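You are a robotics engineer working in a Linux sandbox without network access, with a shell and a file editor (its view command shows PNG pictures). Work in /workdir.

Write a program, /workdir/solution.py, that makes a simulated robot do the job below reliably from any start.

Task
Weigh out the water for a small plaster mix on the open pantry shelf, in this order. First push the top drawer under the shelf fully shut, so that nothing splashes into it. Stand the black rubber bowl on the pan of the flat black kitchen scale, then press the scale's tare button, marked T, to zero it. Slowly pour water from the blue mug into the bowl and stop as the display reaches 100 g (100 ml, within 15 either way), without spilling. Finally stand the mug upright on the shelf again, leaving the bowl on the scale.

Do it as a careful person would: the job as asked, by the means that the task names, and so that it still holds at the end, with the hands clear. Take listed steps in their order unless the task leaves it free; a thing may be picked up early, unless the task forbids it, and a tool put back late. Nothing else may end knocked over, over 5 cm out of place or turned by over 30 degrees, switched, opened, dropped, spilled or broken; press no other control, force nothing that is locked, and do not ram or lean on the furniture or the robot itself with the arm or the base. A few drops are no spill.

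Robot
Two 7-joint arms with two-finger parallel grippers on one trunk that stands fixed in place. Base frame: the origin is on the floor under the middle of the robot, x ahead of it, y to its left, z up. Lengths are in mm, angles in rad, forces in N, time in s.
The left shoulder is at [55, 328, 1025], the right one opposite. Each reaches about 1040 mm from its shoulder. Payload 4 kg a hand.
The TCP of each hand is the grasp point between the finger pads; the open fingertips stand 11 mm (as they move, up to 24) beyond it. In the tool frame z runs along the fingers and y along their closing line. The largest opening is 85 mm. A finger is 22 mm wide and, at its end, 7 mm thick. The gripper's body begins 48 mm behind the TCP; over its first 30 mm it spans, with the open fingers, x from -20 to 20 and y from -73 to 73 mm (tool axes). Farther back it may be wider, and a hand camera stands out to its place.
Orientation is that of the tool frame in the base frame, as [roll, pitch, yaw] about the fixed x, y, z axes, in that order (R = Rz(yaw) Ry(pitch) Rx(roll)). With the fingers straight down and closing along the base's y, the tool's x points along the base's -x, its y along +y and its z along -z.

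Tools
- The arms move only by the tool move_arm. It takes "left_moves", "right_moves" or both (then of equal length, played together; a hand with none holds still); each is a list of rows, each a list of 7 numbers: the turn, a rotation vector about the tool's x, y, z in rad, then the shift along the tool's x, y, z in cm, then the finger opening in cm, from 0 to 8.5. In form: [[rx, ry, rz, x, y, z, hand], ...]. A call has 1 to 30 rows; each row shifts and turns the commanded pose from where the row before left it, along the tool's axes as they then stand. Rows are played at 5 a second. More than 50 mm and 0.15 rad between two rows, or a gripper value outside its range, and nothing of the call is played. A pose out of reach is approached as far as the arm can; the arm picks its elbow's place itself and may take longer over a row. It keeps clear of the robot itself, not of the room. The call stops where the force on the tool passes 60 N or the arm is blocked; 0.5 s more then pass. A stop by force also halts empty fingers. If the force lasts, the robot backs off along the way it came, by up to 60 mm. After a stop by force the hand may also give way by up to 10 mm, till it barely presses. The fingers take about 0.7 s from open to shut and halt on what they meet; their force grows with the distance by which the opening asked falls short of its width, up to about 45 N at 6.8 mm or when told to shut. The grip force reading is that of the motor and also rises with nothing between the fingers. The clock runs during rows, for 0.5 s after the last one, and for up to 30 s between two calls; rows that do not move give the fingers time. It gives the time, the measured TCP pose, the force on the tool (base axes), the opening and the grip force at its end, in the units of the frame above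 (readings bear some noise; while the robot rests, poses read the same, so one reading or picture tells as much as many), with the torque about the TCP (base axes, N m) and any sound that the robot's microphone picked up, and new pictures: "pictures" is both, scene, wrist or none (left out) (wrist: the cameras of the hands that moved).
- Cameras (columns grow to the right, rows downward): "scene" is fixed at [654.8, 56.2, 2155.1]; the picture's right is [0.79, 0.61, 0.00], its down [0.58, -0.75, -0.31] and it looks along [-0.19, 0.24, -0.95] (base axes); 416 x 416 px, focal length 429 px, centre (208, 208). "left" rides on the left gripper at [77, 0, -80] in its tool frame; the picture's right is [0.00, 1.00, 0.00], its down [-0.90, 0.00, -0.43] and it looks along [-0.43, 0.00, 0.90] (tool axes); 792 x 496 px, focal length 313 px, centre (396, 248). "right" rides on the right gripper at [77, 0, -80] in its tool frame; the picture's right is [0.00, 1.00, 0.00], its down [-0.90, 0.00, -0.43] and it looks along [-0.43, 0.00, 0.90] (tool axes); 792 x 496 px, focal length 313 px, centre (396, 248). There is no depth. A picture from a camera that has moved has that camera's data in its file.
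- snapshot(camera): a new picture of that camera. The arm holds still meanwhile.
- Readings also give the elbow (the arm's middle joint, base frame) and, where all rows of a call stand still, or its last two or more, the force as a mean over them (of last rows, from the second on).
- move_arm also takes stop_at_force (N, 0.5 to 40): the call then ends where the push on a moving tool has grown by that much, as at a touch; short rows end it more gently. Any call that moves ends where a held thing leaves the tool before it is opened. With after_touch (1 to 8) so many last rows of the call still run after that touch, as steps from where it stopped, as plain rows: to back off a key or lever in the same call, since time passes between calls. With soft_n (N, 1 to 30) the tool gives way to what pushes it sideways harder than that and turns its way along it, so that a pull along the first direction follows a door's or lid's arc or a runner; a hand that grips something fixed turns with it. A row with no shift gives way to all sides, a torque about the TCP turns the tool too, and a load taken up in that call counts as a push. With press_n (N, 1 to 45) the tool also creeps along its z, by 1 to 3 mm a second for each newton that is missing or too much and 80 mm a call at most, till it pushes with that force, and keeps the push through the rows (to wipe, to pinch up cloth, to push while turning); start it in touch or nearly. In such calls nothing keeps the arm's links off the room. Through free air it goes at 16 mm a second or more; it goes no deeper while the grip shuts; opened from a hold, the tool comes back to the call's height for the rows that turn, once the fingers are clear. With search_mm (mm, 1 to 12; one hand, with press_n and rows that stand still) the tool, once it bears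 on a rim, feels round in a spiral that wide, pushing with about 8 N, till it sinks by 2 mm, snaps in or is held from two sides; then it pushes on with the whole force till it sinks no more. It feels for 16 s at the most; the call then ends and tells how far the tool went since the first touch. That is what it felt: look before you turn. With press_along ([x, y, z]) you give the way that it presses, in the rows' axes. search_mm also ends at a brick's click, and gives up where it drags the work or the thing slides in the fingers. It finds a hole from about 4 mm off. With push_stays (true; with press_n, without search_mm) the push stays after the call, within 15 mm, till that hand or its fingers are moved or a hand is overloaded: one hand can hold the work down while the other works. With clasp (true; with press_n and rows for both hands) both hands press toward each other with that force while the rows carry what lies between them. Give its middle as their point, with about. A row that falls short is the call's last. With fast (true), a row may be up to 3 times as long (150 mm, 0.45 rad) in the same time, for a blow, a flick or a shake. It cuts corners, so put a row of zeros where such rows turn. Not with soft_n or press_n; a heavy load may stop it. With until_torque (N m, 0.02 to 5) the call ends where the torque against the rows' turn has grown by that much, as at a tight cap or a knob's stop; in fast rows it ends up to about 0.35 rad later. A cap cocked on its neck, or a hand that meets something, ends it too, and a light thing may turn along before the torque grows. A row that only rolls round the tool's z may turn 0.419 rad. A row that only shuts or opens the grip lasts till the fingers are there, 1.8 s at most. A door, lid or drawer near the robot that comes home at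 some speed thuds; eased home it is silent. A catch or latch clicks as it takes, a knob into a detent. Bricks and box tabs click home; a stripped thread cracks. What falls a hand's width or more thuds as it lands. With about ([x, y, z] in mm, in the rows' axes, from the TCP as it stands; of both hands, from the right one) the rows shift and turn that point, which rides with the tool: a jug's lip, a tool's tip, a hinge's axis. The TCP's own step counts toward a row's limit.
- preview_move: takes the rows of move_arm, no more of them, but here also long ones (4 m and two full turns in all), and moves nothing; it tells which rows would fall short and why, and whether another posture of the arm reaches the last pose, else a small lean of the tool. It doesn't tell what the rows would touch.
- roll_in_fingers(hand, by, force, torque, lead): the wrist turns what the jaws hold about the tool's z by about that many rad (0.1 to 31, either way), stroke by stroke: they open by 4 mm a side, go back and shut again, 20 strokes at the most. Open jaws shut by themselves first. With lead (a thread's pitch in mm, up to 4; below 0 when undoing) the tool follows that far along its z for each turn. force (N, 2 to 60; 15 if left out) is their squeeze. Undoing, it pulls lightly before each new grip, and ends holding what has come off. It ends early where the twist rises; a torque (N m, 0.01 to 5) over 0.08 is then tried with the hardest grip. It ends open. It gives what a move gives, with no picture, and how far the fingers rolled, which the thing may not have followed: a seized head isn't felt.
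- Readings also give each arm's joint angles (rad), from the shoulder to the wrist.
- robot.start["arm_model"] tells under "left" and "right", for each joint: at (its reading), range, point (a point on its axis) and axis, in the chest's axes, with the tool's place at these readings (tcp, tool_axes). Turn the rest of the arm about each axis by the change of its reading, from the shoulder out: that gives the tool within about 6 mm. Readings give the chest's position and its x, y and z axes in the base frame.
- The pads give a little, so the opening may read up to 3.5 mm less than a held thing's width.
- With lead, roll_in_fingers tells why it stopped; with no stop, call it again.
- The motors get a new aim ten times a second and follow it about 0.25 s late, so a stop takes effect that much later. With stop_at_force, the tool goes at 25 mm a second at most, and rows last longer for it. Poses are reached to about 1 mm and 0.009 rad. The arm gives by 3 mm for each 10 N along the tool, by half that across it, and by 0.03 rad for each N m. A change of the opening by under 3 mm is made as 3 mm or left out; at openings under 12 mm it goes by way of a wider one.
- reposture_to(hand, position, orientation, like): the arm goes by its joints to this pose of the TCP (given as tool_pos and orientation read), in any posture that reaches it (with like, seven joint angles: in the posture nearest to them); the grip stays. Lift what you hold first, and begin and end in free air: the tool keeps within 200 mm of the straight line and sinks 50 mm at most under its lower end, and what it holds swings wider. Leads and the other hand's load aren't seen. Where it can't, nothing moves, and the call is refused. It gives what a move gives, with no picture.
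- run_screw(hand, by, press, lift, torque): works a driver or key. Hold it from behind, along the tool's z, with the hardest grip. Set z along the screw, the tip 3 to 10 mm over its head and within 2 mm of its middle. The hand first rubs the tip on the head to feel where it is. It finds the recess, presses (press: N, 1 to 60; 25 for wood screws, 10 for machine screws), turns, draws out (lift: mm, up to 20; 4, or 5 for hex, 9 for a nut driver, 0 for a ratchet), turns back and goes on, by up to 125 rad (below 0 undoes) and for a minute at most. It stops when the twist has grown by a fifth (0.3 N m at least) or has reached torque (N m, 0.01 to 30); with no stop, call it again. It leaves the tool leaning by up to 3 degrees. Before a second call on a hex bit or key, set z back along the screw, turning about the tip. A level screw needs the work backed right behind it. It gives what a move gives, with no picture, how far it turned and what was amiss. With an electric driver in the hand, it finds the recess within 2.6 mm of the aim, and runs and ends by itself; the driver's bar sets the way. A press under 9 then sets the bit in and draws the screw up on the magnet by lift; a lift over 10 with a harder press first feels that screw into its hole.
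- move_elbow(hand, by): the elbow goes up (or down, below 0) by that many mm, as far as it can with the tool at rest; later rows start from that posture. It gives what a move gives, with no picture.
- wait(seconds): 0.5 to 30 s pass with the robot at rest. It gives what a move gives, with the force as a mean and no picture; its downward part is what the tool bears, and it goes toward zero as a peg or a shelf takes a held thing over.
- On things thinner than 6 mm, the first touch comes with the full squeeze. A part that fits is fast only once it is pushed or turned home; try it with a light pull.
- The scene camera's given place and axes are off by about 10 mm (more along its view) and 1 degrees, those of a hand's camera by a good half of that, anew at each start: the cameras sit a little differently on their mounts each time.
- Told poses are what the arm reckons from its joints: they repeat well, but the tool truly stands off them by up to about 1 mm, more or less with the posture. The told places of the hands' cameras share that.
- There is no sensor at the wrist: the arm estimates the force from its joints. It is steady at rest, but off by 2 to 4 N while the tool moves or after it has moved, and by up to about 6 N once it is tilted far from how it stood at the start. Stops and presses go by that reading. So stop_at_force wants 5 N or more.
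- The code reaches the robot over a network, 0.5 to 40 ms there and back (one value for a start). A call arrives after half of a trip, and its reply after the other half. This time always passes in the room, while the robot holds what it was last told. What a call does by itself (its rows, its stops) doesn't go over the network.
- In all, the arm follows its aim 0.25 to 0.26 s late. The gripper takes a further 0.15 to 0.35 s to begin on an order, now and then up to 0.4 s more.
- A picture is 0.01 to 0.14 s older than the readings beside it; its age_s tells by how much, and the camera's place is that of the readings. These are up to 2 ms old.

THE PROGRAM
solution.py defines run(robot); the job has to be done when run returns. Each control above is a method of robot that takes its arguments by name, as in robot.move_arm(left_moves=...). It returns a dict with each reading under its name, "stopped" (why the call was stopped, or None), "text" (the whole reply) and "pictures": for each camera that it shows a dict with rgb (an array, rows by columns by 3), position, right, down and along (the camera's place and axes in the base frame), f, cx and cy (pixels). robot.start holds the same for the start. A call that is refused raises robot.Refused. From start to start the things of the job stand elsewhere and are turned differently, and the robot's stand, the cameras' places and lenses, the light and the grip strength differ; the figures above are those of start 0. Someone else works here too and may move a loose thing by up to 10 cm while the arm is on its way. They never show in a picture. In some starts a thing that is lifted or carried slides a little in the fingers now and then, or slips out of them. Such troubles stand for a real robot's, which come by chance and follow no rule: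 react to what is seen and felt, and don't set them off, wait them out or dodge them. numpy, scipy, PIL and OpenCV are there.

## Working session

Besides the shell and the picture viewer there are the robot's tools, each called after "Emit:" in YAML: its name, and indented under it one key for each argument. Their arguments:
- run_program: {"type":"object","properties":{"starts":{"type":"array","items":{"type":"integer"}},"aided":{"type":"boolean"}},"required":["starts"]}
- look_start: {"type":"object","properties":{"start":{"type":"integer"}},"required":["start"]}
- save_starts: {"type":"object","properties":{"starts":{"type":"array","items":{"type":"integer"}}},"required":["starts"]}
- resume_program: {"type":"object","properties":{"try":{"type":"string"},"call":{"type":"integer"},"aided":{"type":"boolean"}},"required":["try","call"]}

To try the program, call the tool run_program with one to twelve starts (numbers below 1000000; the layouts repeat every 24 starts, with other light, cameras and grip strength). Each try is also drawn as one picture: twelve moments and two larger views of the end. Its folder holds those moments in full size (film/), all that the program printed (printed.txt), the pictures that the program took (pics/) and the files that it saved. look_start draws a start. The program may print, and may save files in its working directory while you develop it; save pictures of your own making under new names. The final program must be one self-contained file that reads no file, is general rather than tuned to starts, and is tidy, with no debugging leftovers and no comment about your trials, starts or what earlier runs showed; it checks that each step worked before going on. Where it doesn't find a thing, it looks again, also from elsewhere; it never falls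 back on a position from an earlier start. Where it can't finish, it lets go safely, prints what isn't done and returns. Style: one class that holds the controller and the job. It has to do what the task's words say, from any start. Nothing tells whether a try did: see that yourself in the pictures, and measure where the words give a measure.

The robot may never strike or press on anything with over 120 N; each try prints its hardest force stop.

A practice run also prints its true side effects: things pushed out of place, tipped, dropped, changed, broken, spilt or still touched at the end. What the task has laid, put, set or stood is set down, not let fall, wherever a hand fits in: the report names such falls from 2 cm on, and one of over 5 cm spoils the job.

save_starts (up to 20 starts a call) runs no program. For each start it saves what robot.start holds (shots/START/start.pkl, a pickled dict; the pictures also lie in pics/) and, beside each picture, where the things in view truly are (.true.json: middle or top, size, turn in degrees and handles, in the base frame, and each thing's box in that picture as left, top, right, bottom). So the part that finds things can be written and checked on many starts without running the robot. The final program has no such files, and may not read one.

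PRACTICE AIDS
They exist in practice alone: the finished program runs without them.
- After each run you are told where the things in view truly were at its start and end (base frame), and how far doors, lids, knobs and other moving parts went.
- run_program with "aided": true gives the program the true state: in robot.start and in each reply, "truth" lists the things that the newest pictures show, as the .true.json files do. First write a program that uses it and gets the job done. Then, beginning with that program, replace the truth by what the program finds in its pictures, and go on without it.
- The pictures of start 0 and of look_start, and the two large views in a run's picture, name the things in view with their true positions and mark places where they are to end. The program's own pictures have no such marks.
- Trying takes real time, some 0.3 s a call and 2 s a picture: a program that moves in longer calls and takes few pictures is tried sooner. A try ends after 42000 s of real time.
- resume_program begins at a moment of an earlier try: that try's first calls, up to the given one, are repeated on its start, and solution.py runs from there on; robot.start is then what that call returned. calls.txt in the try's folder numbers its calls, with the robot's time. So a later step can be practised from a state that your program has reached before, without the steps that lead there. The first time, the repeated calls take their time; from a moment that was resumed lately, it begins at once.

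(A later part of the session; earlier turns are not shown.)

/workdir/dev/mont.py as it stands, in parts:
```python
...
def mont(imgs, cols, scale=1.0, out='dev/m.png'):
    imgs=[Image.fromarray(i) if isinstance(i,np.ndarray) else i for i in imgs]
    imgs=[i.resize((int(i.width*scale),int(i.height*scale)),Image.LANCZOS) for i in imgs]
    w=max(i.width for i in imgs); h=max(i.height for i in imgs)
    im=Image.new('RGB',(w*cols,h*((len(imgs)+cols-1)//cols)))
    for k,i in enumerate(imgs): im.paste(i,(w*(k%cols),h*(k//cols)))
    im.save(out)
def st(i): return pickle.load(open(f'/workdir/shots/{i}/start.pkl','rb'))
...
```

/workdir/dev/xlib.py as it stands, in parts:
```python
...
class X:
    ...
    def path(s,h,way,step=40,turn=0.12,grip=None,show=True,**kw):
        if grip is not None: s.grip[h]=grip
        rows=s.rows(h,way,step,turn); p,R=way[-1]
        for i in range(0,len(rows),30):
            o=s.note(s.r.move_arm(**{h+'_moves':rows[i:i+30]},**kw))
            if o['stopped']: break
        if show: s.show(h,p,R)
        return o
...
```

```bash
cd /workdir/dev && cat lay.py vis.py g2.py mont.py pm.py exp1.py mkexp.sh off1.py; ls; ls ../shots/0 ../shots/0/pics; cat ../shots/0/pics/000_scene.true.json; cat ../shots/0/pics/000_left.json; ls ../runs
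```

```text
import pickle, json, numpy as np
def truth(i):
    t={}
    for j in (i%24,i%24+24):
        for c in ['scene','left','right']:
            try: t.update({x['name']:x for x in json.load(open(f'/workdir/shots/{j}/pics/000_{c}.true.json'))['things']})
            except FileNotFoundError: pass
    return t
def things(t,frame):
    out={}
    if 'top pantry drawer' in t:
        d=t['top pantry drawer']; a=-np.array(d['axis']); a/=np.linalg.norm(a); yaw=np.arctan2(a[1],a[0])-np.pi/2
        U=np.array([np.cos(yaw),np.sin(yaw),0]); c=np.array(d['handles'][0])+a*(222+d['now'])-U*12.3; c[2]=1034
        out['bay']=frame(c,(0,0,yaw))
    if 'rubber bowl' in t:
        b=t['rubber bowl']; out['bowl']=frame([*b['centre'][:2],b['foot_top_z'][0]])
    if 'mug' in t:
        m=t['mug']; a=np.radians(m['yaw']); out['mug']=frame([m['centre'][0]-19*np.cos(a),m['centre'][1]-19*np.sin(a),m['foot_top_z'][0]],(0,0,a))
    if 'kitchen scale' in t:
        s=t['kitchen scale']; out['scale']=frame([*s['centre'][:2],1034],(0,0,np.radians(s['yaw'])))
    elif 'kitchen scale pan' in t:
        s=t['kitchen scale pan']; out['scale']=frame([*s['top'][:2],1034],(0,0,np.radians(s['yaw'])))@frame((0,-18,0))
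    return out
import numpy as np, cv2, json, glob
from PIL import Image
from scipy.spatial.transform import Rotation as Rot
from scipy.optimize import least_squares
np.set_printoptions(precision=2, suppress=True, linewidth=200)
def load(f):
    j=json.load(open(f[:-4]+'.json')); j['rgb']=np.array(Image.open(f).convert('RGB')); j['name']=f.split('/')[-1]; return j
def cam(p,m=np.zeros(6)):
    R=np.column_stack([p['right'],p['down'],p['along']]); u,_,vt=np.linalg.svd(R); R=u@vt
    return np.array(p['position'])+R@m[:3], R@Rot.from_rotvec(m[3:]).as_matrix()
def proj(p,P,m=np.zeros(6)):
    c,R=cam(p,m); Q=(np.asarray(P,float)-c)@R; return Q[...,:2]/Q[...,2:]*p['f']+[p['cx']-.5,p['cy']-.5]
def ray(p,uv,m=np.zeros(6)):
    c,R=cam(p,m); uv=np.asarray(uv,float); d=np.concatenate([(uv-[p['cx']-.5,p['cy']-.5])/p['f'],np.ones(uv.shape[:-1]+(1,))],-1)@R.T; return c,d
def onz(p,uv,z,m=np.zeros(6)):
    c,d=ray(p,uv,m); return c+d*((z-c[2])/d[...,2:])
def rect(p,O,U,V,ur,vr,res,m=np.zeros(6)):
    u=np.arange(ur[0],ur[1],res); v=np.arange(vr[1],vr[0],-res)
    P=O+u[None,:,None]*U+v[:,None,None]*V; uv=proj(p,P,m).astype(np.float32)
    return cv2.remap(p['rgb'],uv[...,0],uv[...,1],cv2.INTER_CUBIC)
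def edges(p,img,P,T,L,m,pol=1):
    a=proj(p,P,m); t=proj(p,P+T*0.1,m)-a; t/=np.linalg.norm(t,axis=1,keepdims=True); n=np.stack([-t[:,1],t[:,0]],1)
    s=np.arange(-L,L+.01,.5); uv=(a[:,None,None]+n[:,None,None]*s[None,:,None,None]+t[:,None,None]*np.array([-1,0,1.])[None,None,:,None]).astype(np.float32)
    v=cv2.remap(img,uv[...,0].reshape(len(P),-1),uv[...,1].reshape(len(P),-1),cv2.INTER_LINEAR,borderMode=cv2.BORDER_CONSTANT,borderValue=np.nan).reshape(len(P),len(s),3).mean(2)
    g=np.nan_to_num((v[:,2:]-v[:,:-2])); g=np.abs(g) if pol==0 else g*pol
    k=np.clip(g.argmax(1),1,g.shape[1]-2); i=np.arange(len(P)); y0,y1,y2=g[i,k-1],g[i,k],g[i,k+1]
    d=np.clip((y0-y2)/(2*(y0-2*y1+y2)-1e-9),-1,1)
    return a+n*(s[k+1]+d*.5)[:,None],n,y1
import sys; sys.path.insert(0,'dev')
from vis import *
from mont import mont
import pickle
d='runs/005_start2/pics/'
U=np.array([0,-1.,0]);V=np.array([1.,0,0]);W=np.array([0,0,1.]); S=np.array([710,166,1052.]); O=np.array([796,29,1034.])
def box(c,w,h,n=8,f=.75):
    t=np.linspace(-f,f,n); P=[];T=[]
    for a,b in [((1,0),(0,1)),((0,1),(-1,0)),((-1,0),(0,-1)),((0,-1),(1,0))]:
        a=np.array(a);b=np.array(b); P.append(c+(a+t[:,None]*b)*[w/2,h/2]); T.append(np.tile(b,(n,1)))
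    return np.concatenate(P),np.concatenate(T)
B=np.array([U,V]); M={}
for h,fs,m0 in (('left',['004','006','007','008'],[-7.5,-2,0,0,0,0]),('right',['023','024','015','019'],[-4,1,0,0,0,0])):
    ps=[load(d+f'{f}_{h}.png') for f in fs]
    for p in ps: p['g']=cv2.GaussianBlur(p['rgb'].astype(np.float32).mean(2),(0,0),.6)
    x=np.array([*m0,166,216,60,24,0]);x[:2]*=-1
    def model(x):
        P,T=box(np.array([0,-86]),x[8],x[9]); P2,T2=box(np.array([0,0]),x[6],x[7],12)
        return np.concatenate([S+P@B+[0,0,x[10]],S+P2@B]),np.concatenate([-T,T2])@B
    x[:2]=[-m0[0]*-1*-1,0]
    x[0]=m0[0]
    for L in (8,5,3,2):
        P,T=model(x); obs=[edges(p,p['g'],P,T,L,x[:6],1) for p in ps]
        def f(x):
            P,T=model(x); return np.concatenate([(((proj(p,P,x[:6])-e)*n).sum(1))[w>10] for p,(e,n,w) in zip(ps,obs)])
        r=least_squares(f,x,loss='cauchy',f_scale=.5,x_scale=[1,1,1,.01,.01,.01,1,1,1,1,1]); x=r.x
        print(h,x[:3],np.degrees(x[3:6]),x[6:],np.median(np.abs(r.fun)),len(r.fun))
    M[h]=x[:6]
pickle.dump(M,open('dev/m5.pkl','wb'))
ims=[rect(load(d+f),O,U,V,(-560,560),(-340,340),1.4,M[f[4:-4]]) for f in ['004_left.png','007_left.png','006_left.png','015_right.png','018_right.png','017_right.png']]
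for im in ims:
    for u in (-500,500): cv2.line(im,(int((u+560)/1.4),0),(int((u+560)/1.4),30),(255,0,0))
    for v in (-260,260): cv2.line(im,(0,int((340-v)/1.4)),(100,int((340-v)/1.4)),(255,0,0))
mont(ims,2)
import pickle, sys, numpy as np
from PIL import Image
def mont(imgs, cols, scale=1.0, out='dev/m.png'):
    imgs=[Image.fromarray(i) if isinstance(i,np.ndarray) else i for i in imgs]
    imgs=[i.resize((int(i.width*scale),int(i.height*scale)),Image.LANCZOS) for i in imgs]
    w=max(i.width for i in imgs); h=max(i.height for i in imgs)
    im=Image.new('RGB',(w*cols,h*((len(imgs)+cols-1)//cols)))
    for k,i in enumerate(imgs): im.paste(i,(w*(k%cols),h*(k//cols)))
    im.save(out)
def st(i): return pickle.load(open(f'/workdir/shots/{i}/start.pkl','rb'))
if __name__=='__main__':
    mont([st(i)['pictures'][c]['rgb'] for i in [2,15,22] for c in ['left','right']],2,1.0,'dev/m.png')
    mont([st(i)['pictures']['scene']['rgb'] for i in [23,1,16,35]],2,2.0,'dev/m2.png')
import sys,glob; sys.path.insert(0,'/workdir/dev')
from mont import mont
from PIL import Image, ImageDraw
run=sys.argv[1]; d=sorted(glob.glob(f'/workdir/runs/{run}*'))[-1] if run!='last' else sorted(glob.glob('/workdir/runs/*'))[-1]
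cols=int(sys.argv[2]); sc=float(sys.argv[3]); ims=[]
for a in sys.argv[4:]:
    for f in sorted(glob.glob(f'{d}/{a}.png' if '/' in a else f'{d}/pics/{a}*.png')):
        im=Image.open(f).convert('RGB'); ImageDraw.Draw(im).text((4,4),f.split('/')[-1],fill=(255,255,0)); ims.append(im)
mont(ims,cols,sc,'/workdir/dev/m.png'); print(len(ims))

    # ---- The job ----

    def choose(self, ways_for, hands=HANDS):
        plans = []
        for hand in hands:
            ways, cost = ways_for(hand)[:2]
            plans.append((*self.plan(hand, ways, cost), hand, ways))
        total, index, track, hand, ways = min(plans, key=lambda plan: plan[0])
        if not np.isfinite(total):
            raise RuntimeError("no plan")
        self.swing(hand, track[0])
        self.go(hand, ways[index, 0])
        return hand, ways[index]

    def again(self, hand, ways_for):
        ways, cost, *more = ways_for(hand)
        total, index, track = self.plan(hand, ways, cost, from_here=True)
        print('again', total)
        if not np.isfinite(total):
            raise RuntimeError("no plan again")
        return ways[index], [m[index] for m in more[0]] if more else None

    def snap(self, cam):
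        r = self.robot.snapshot(camera=cam)
        self.tr(r)

    def tr(self, r):
        for t in r.get('truth') or []: self.truth[t['name']] = t
        self.things.update(things(self.truth, frame))

    def show(self, hand, what):
        s = self.state
        print(f"t={s['time']:.1f}", what, hand, (np.linalg.inv(self.things['bay']) @ self.pose(hand))[:3, 3].round(1), 'F', s[hand+'_ft_force'], s[hand+'_ft_torque'], 'w', s[hand+'_grip_width'], s[hand+'_grip_force'], 'stop', s['stopped'], [l for l in s['text'].split('\n') if 'heard' in l])

    def run(self):
        self.truth = dict(TRUTH)
        self.tr(self.robot.start); self.rail = RAIL_SHUT
        self.snap('scene')
        hand, way = self.choose(self.pour_ways)
        eye = self.other(hand); self.snap(hand)
        way, (hold, lip, heading) = self.again(hand, self.pour_ways)
        self.go(hand, way[0], way[1])
        track = self.postures(hand, way[None, 2:], from_here=True)[1][0]
        busy = self.body_balls(hand, track[::3])
        loads = fill(way[None, 4:])[0, ::2] @ np.linalg.inv(hold)
        busy = np.vstack([busy, np.column_stack([carry(loads, [(0, 0, 25), (0, 0, 70), (55, 0, 55)]).reshape(-1, 3), np.tile([48, 48, 30], len(loads))])])
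        _, watch = self.choose(lambda h: self.watch_ways(h, busy), [eye])
        self.go(eye, watch[1]); self.go(eye, self.command[eye] @ frame((0, 0, -30), (0, 0.35, 0)))
        for attempt in range(4):
            self.snap(hand)
            way, (hold, lip, heading) = self.again(hand, self.pour_ways)
            self.go(hand, way[1])
            self.feel(hand, way[2], 10, step=8)
            self.grip(hand, 0); self.show(hand, 'clasp')
            try:
                self.go(hand, way[3], step=5); self.show(hand, 'lift')
                self.go(hand, way[4], step=12, turn=0.05); self.show(hand, 'over')
                break
            except RuntimeError as e:
                self.show(hand, 'slip'); self.grip(hand, WIDE); self.go(hand, way[0]); self.snap(hand); print(self.truth['mug'])
        print('HOLD', hold.round(5).tolist(), lip, heading, np.degrees(lip - heading_of(hold[:3, 2])))
        self.snap(hand); print(self.truth['mug'])
        tilts = np.arange(0, 90.1, 0.25) * DEG
        poses = self.pour_poses(hold[None], lip[None], heading[None], tilts)[0][0] @ hold
        self.play(hand, poses[6:4 * 40 + 1:6]); last = 160
        for k, per in STEPS:
            if per:
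                self.play(hand, poses[np.linspace(last, 4 * k, per + 1).round().astype(int)[1:]]); last = 4 * k
            else: self.state = self.robot.wait(seconds=k)
            print(self.state['time'], k); self.snap(eye)
        self.play(hand, poses[:last:8][::-1]); self.snap(eye); self.robot.wait(seconds=2); self.snap(eye)


def run(robot):
    np.set_printoptions(precision=2, suppress=True, linewidth=200)
    WaterWeigher(robot).run()
(cat dev/core.py dev/job.py dev/exp1.py; echo; sed -n '/^def things/,$p' dev/lay.py; python3 -c "
import sys; sys.path.insert(0,'dev'); import lay; print('TRUTH=',lay.truth(2))"; echo "$1") > solution.py; python3 -c "import solution"
import sys,time; sys.path.insert(0,'dev')
import lay,pickle
exec(open('dev/core.py').read()+open('dev/job.py').read())
np.set_printoptions(precision=2, suppress=True, linewidth=200)
class Fake:
    def __init__(s,i): s.start=pickle.load(open(f'shots/{i}/start.pkl','rb')); s.n=0
    def reposture_to(s,hand,position,orientation,like):
        st=dict(s.w.state); st[hand+'_tool_pos']=position; st[hand+'_orientation']=orientation; st[hand+'_joint angles']=like; s.n+=1; return st
def desc(w,h,T): 
    z=T[:3,2]; return f"veer {np.degrees((heading_of(z)-w.bearing(h,T)+np.pi)%(2*np.pi)-np.pi):.0f} dip {np.degrees(np.arcsin(-z[2])):.0f} z {T[2,3]-1034:.0f}"
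for i in map(int,sys.argv[1:]):
    r=Fake(i); w=WaterWeigher(r); r.w=w; w.things=lay.things(lay.truth(i),frame); t0=time.time()
    print('=====',i,{k:(np.linalg.inv(w.things['bay'])@v)[:2,3].round() for k,v in w.things.items()})
    for h in HANDS:
        q=w.solve(h,w.joints(h)[None],(along(Z,70)@w.pose(h))[None],10)[0][0]; w.state=dict(w.state); w.state[h+'_joint angles']=q
    for h in HANDS: w.park(h)
    print('park',r.n,[place_of(w.pose(h)) for h in HANDS],round(time.time()-t0,1))
    def both(name,f,k=-1):
        for h in HANDS:
            t0=time.time(); out=f(h); c,j,tr=w.plan(h,out[0],out[1]); 
            if np.isfinite(c): print(' ',name,h,'cost %.1f (hand %.1f) n=%d'%(c,out[1][j],np.isfinite(out[1]).sum()),desc(w,h,out[0][j,k]),tr[0],round(time.time()-t0,1), ('lip %.0f aside %.0f'%(np.degrees(out[2][1][j]),np.degrees(out[2][1][j]-heading_of(out[2][0][j,:3,2])))+' '+desc(w,h,out[0][j,-2])) if name=='pour' else '')
    both('drawer',w.drawer_ways); w.rail=RAIL_SHUT
    both('bowl',w.bowl_ways,2)
    w.things['bowl']=frame(carry(w.things['scale'],[PAN])[0])
    both('tare',w.tare_ways)
    both('pour',w.pour_ways,2)
act0.py
core.py
e1.py
e2.py
e3.py
e4.py
exp1.py
g1.py
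g2.py
g3.py
g4.py
g5.py
job.py
lay.py
m.png
m2.png
m5.pkl
mkexp.sh
mont.py
off1.py
off2.py
pm.py
scenes0.png
scenes12.png
summ.py
vexp.py
vis.py
xlib.py
../shots/0:
pics
start.pkl

../shots/0/pics:
000_left.json
000_left.png
000_left.true.json
000_right.json
000_right.png
000_right.true.json
000_scene.json
000_scene.png
000_scene.true.json
{"time_s": 0.0, "things": [{"name": "top pantry drawer", "centre": [532.0, 483.0, 805.0], "handles": [[360.0, 310.0, 954.0]], "moves": "slides", "axis": [-0.71, -0.71, 0.0], "now": 100.0, "shut_open": [0.0, 430.0], "box": [161, 80, 218, 363]}, {"name": "rubber bowl", "centre": [841.0, 180.0, 1064.0], "size": [120.0, 117.0, 60.0], "yaw": 175.0, "tilt": 0, "foot_top_z": [1034.0, 1094.0], "box": [270, 324, 324, 381]}, {"name": "kitchen scale pan", "top": [606.0, 424.0, 1052.0], "size": [146.0, 140.0], "yaw": -45.0}, {"name": "kitchen scale tare button", "centre": [571.0, 311.0, 1053.0], "handles": [[571.0, 311.0, 1055.0]], "moves": "slides", "axis": [0.0, 0.0, -1.0], "now": -0.0, "shut_open": [0.0, 2.0], "box": [234, 240, 241, 247]}, {"name": "mug", "centre": [346.0, 488.0, 1081.0], "size": [116.0, 78.0, 95.0], "yaw": 157.0, "tilt": 0, "foot_top_z": [1034.0, 1129.0], "handles": [[297.0, 509.0, 1089.0]], "box": [199, 122, 230, 167]}, {"name": "pantry shelf", "top": [577.0, 548.0, 1034.0], "size": [920.0, 440.0], "yaw": -45.0}, {"name": "kitchen scale", "centre": [593.0, 411.0, 1043.0], "size": [170.0, 220.0, 18.0], "yaw": -45.0, "tilt": 0, "foot_top_z": [1034.0, 1052.0], "box": [222, 187, 311, 255]}]}{"position": [297.0, 335.5, 1209.1], "right": [-0.001, 1.0, 0.0004], "down": [0.9029, 0.0007, 0.4299], "along": [0.4299, 0.0008, -0.9029], "f": 313.4, "cx": 396.0, "cy": 248.0, "age_s": 0.042}003_start2
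004_start2
005_start2
006_start2
007_start2
008_start2
009_start2
010_start2
011_start2
```

```bash
cd /workdir && python3 -c "
import sys; sys.path.insert(0,'dev')
from mont import *
mont([st(i)['pictures']['scene']['rgb'] for i in range(12)],4,1.0,'dev/m.png')
mont([st(i)['pictures']['scene']['rgb'] for i in range(12,24)],4,1.0,'dev/m2.png')
"; ls runs/007_start2/pics/*.png | xargs -n1 basename | tr '\n' ' '; cat runs/007_start2/calls.txt | head -50
```

```text
000_left.png 000_right.png 000_scene.png 016_scene.png 017_left.png 018_right.png 027_right.png 034_right.png 036_right.png 039_right.png 041_right.png 049_scene.png 055_left.png 057_left.png 061_left.png 063_left.png 066_left.png 067_scene.png 069_left.png 073_left.png 078_scene.png 085_left.png 088_left.png 093_left.png 096_scene.png 102_left.png 104_left.png 111_right.png 115_left.png 117_left.png 120_left.png 122_right.png 124_right.png 126_right.png 129_right.png 131_right.png 133_right.png 135_right.png 137_right.png 139_right.png 141_right.png 144_right.png 145_left.png 147_right.png 149_right.png 151_right.png 153_right.png 155_right.png 156_left.png 158_right.png 160_right.png 163_right.png 166_left.png 171_left.png 179_scene.png 1 1.3 s move_arm
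2 2.6 s move_arm
3 5.3 s reposture_to
4 7.9 s reposture_to
5 10.6 s reposture_to
6 13.1 s reposture_to
7 15.4 s reposture_to
8 17.6 s reposture_to
9 19.8 s reposture_to
10 22.7 s reposture_to
11 25.6 s reposture_to
12 25.6 s snapshot
13 25.6 s snapshot
14 25.6 s snapshot
15 28.3 s reposture_to
16 30.7 s reposture_to
17 32.8 s reposture_to
18 34.9 s reposture_to
19 35.6 s move_arm
20 37.1 s move_arm
21 37.1 s snapshot
22 40.2 s move_arm
23 41.5 s move_arm
24 42.9 s move_arm
25 44.2 s move_arm
26 45.5 s move_arm
27 45.5 s snapshot
28 47.7 s move_arm
29 47.7 s snapshot
30 48.9 s move_arm
31 48.9 s snapshot
32 50.6 s move_arm
33 50.6 s snapshot
34 52.3 s move_arm
35 54.7 s reposture_to
36 57.0 s reposture_to
37 59.7 s reposture_to
38 62.2 s reposture_to
39 62.3 s snapshot
40 64.8 s reposture_to
41 67.4 s reposture_to
42 68.1 s move_arm
43 69.6 s move_arm
44 69.6 s snapshot
45 71.1 s move_arm
46 71.2 s snapshot
47 73.5 s move_arm
48 74.8 s move_arm
49 74.8 s snapshot
50 76.1 s move_arm
```

View /workdir/dev/m.png

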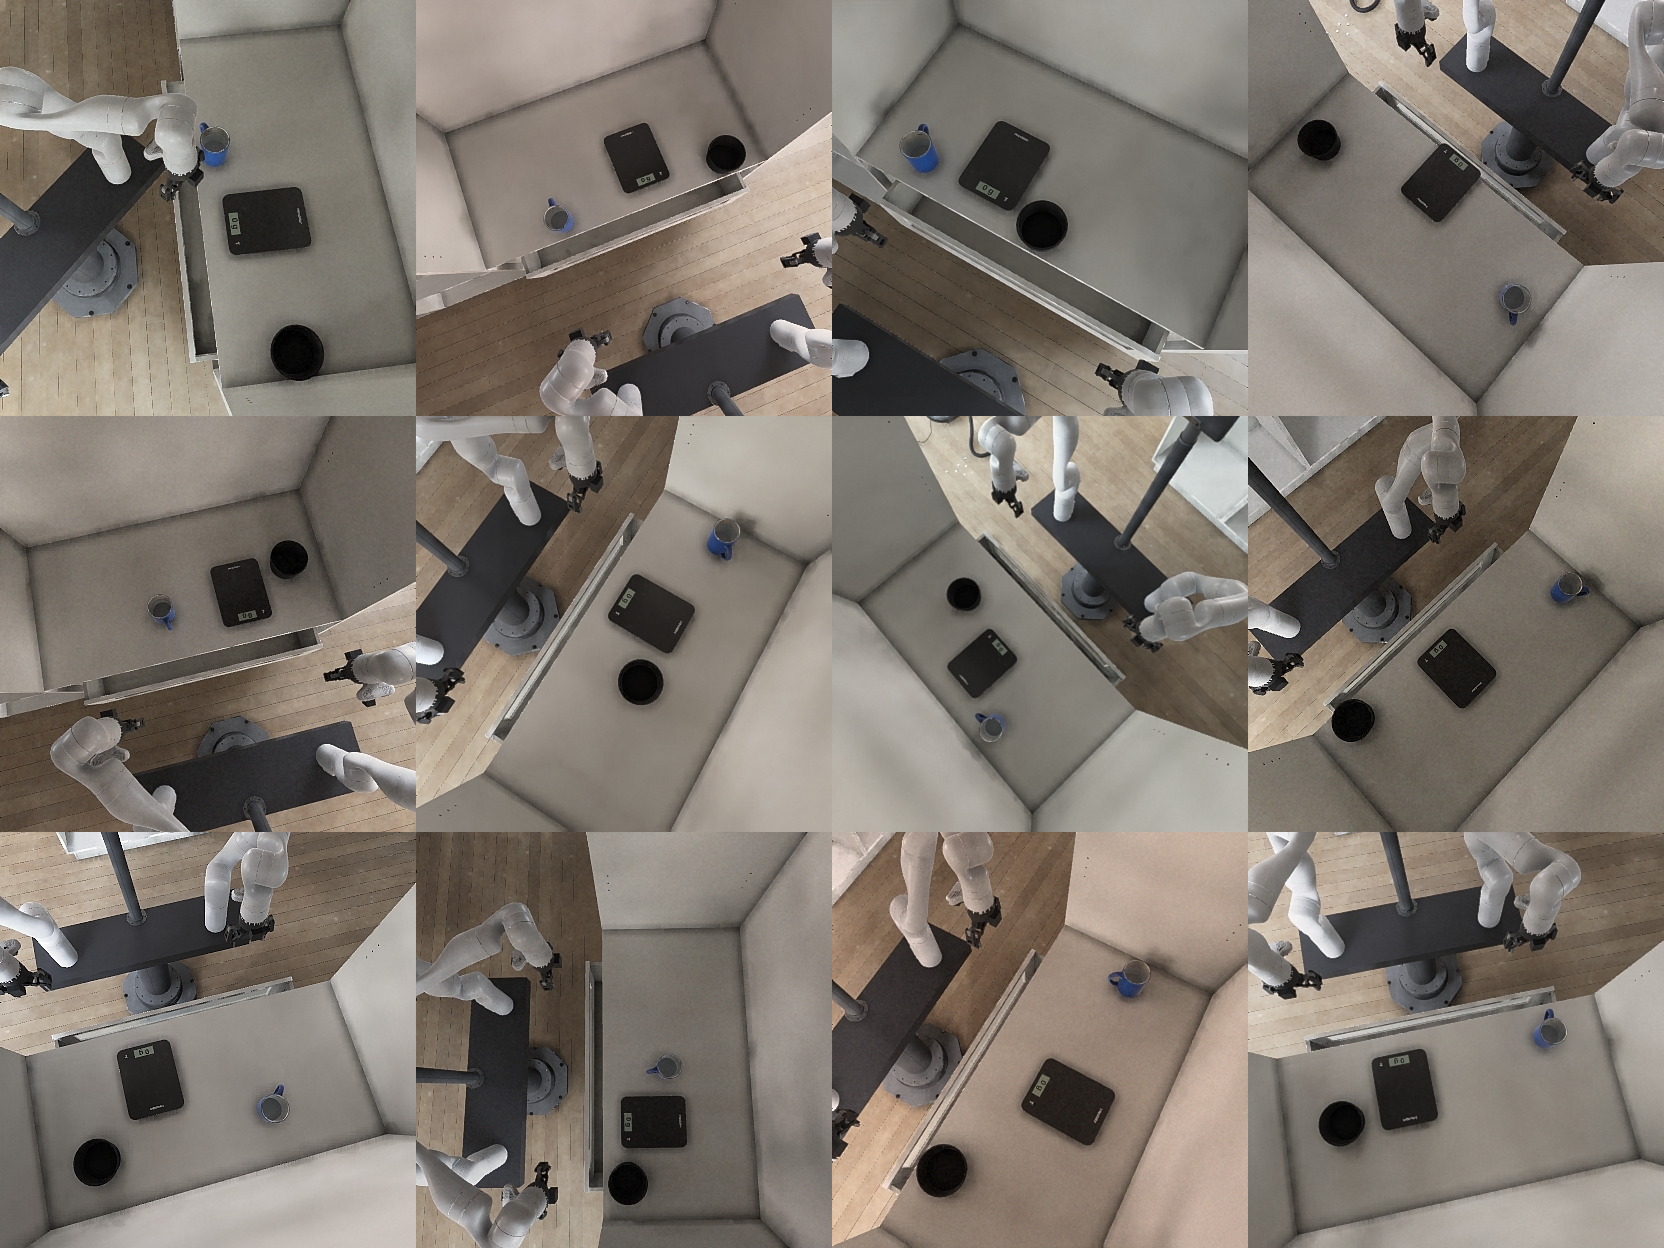

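View /workdir/dev/m2.png

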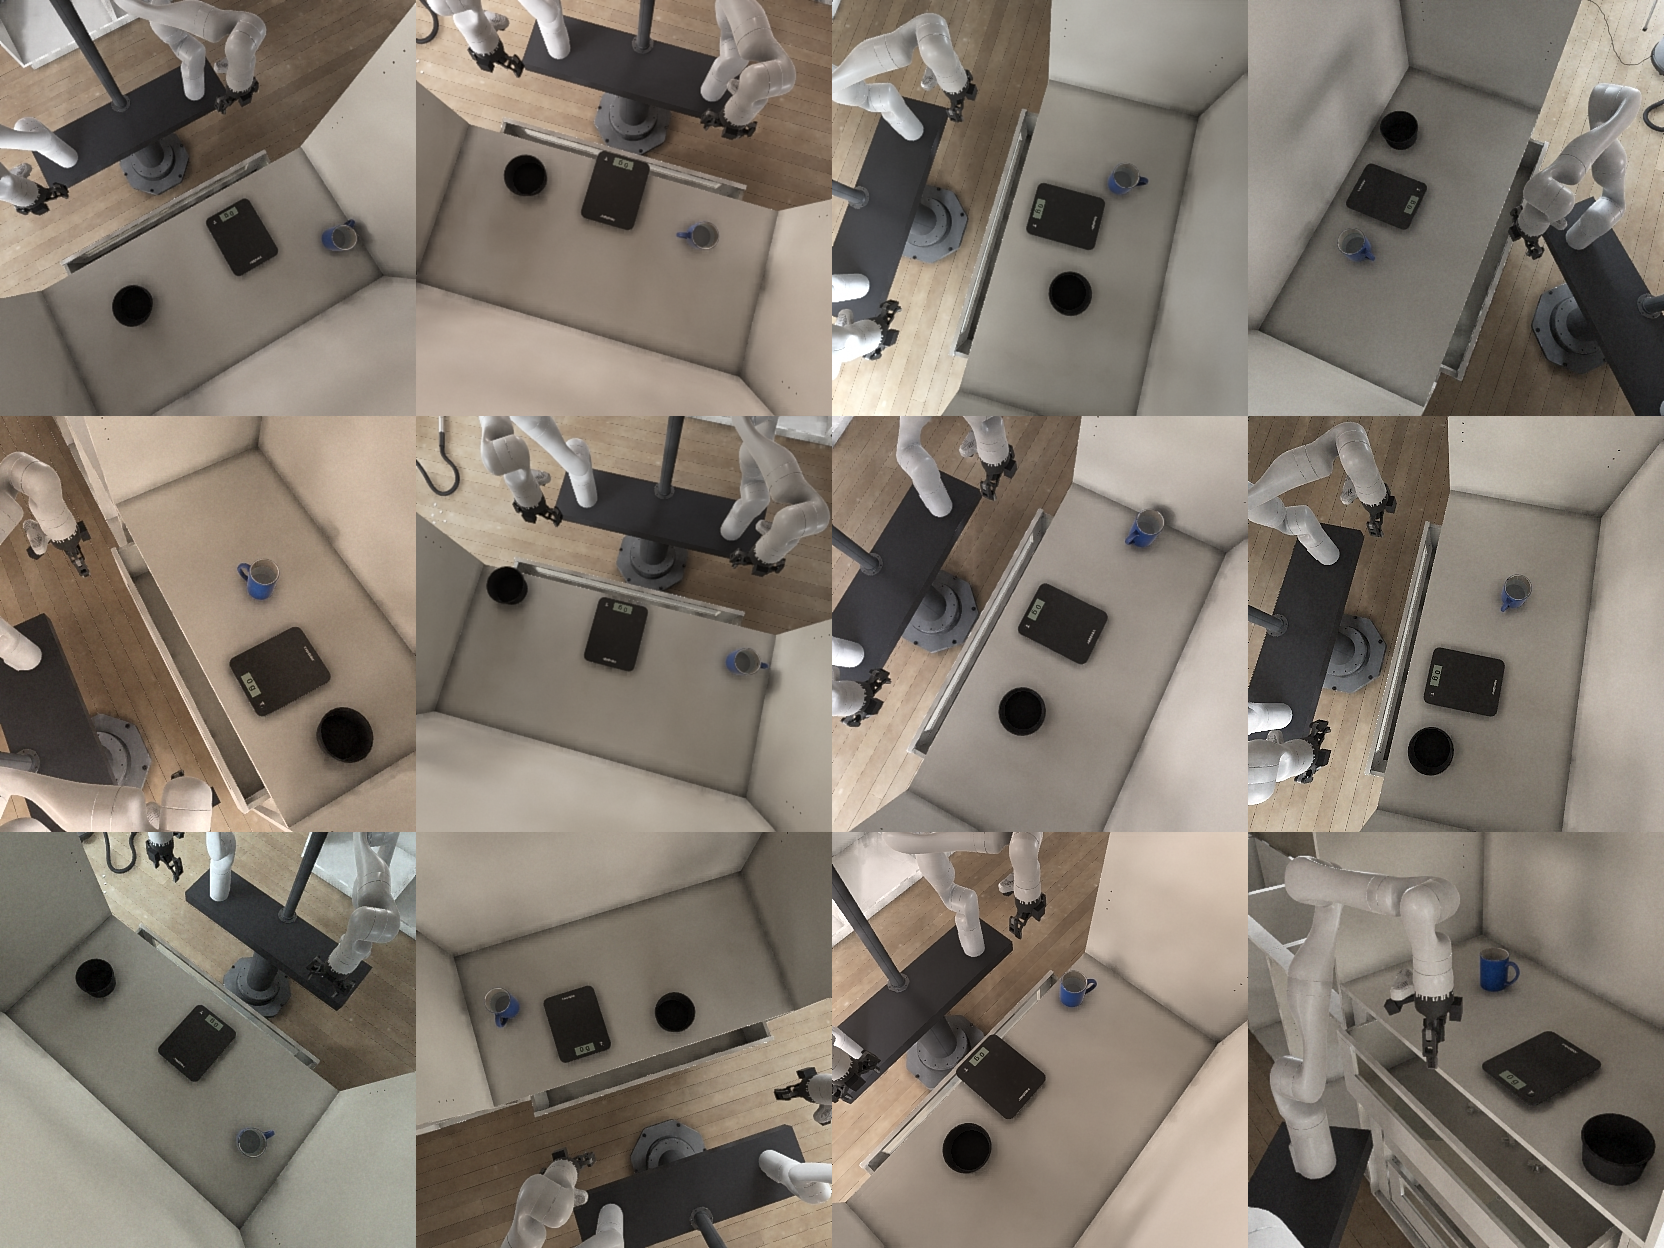

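```bash
cd /workdir && python3 dev/pm.py 007 3 0.7 017 018 027 034 055 057 061 063 066 069 073 085 088 102 104 115 117 120
```

```text
18
```

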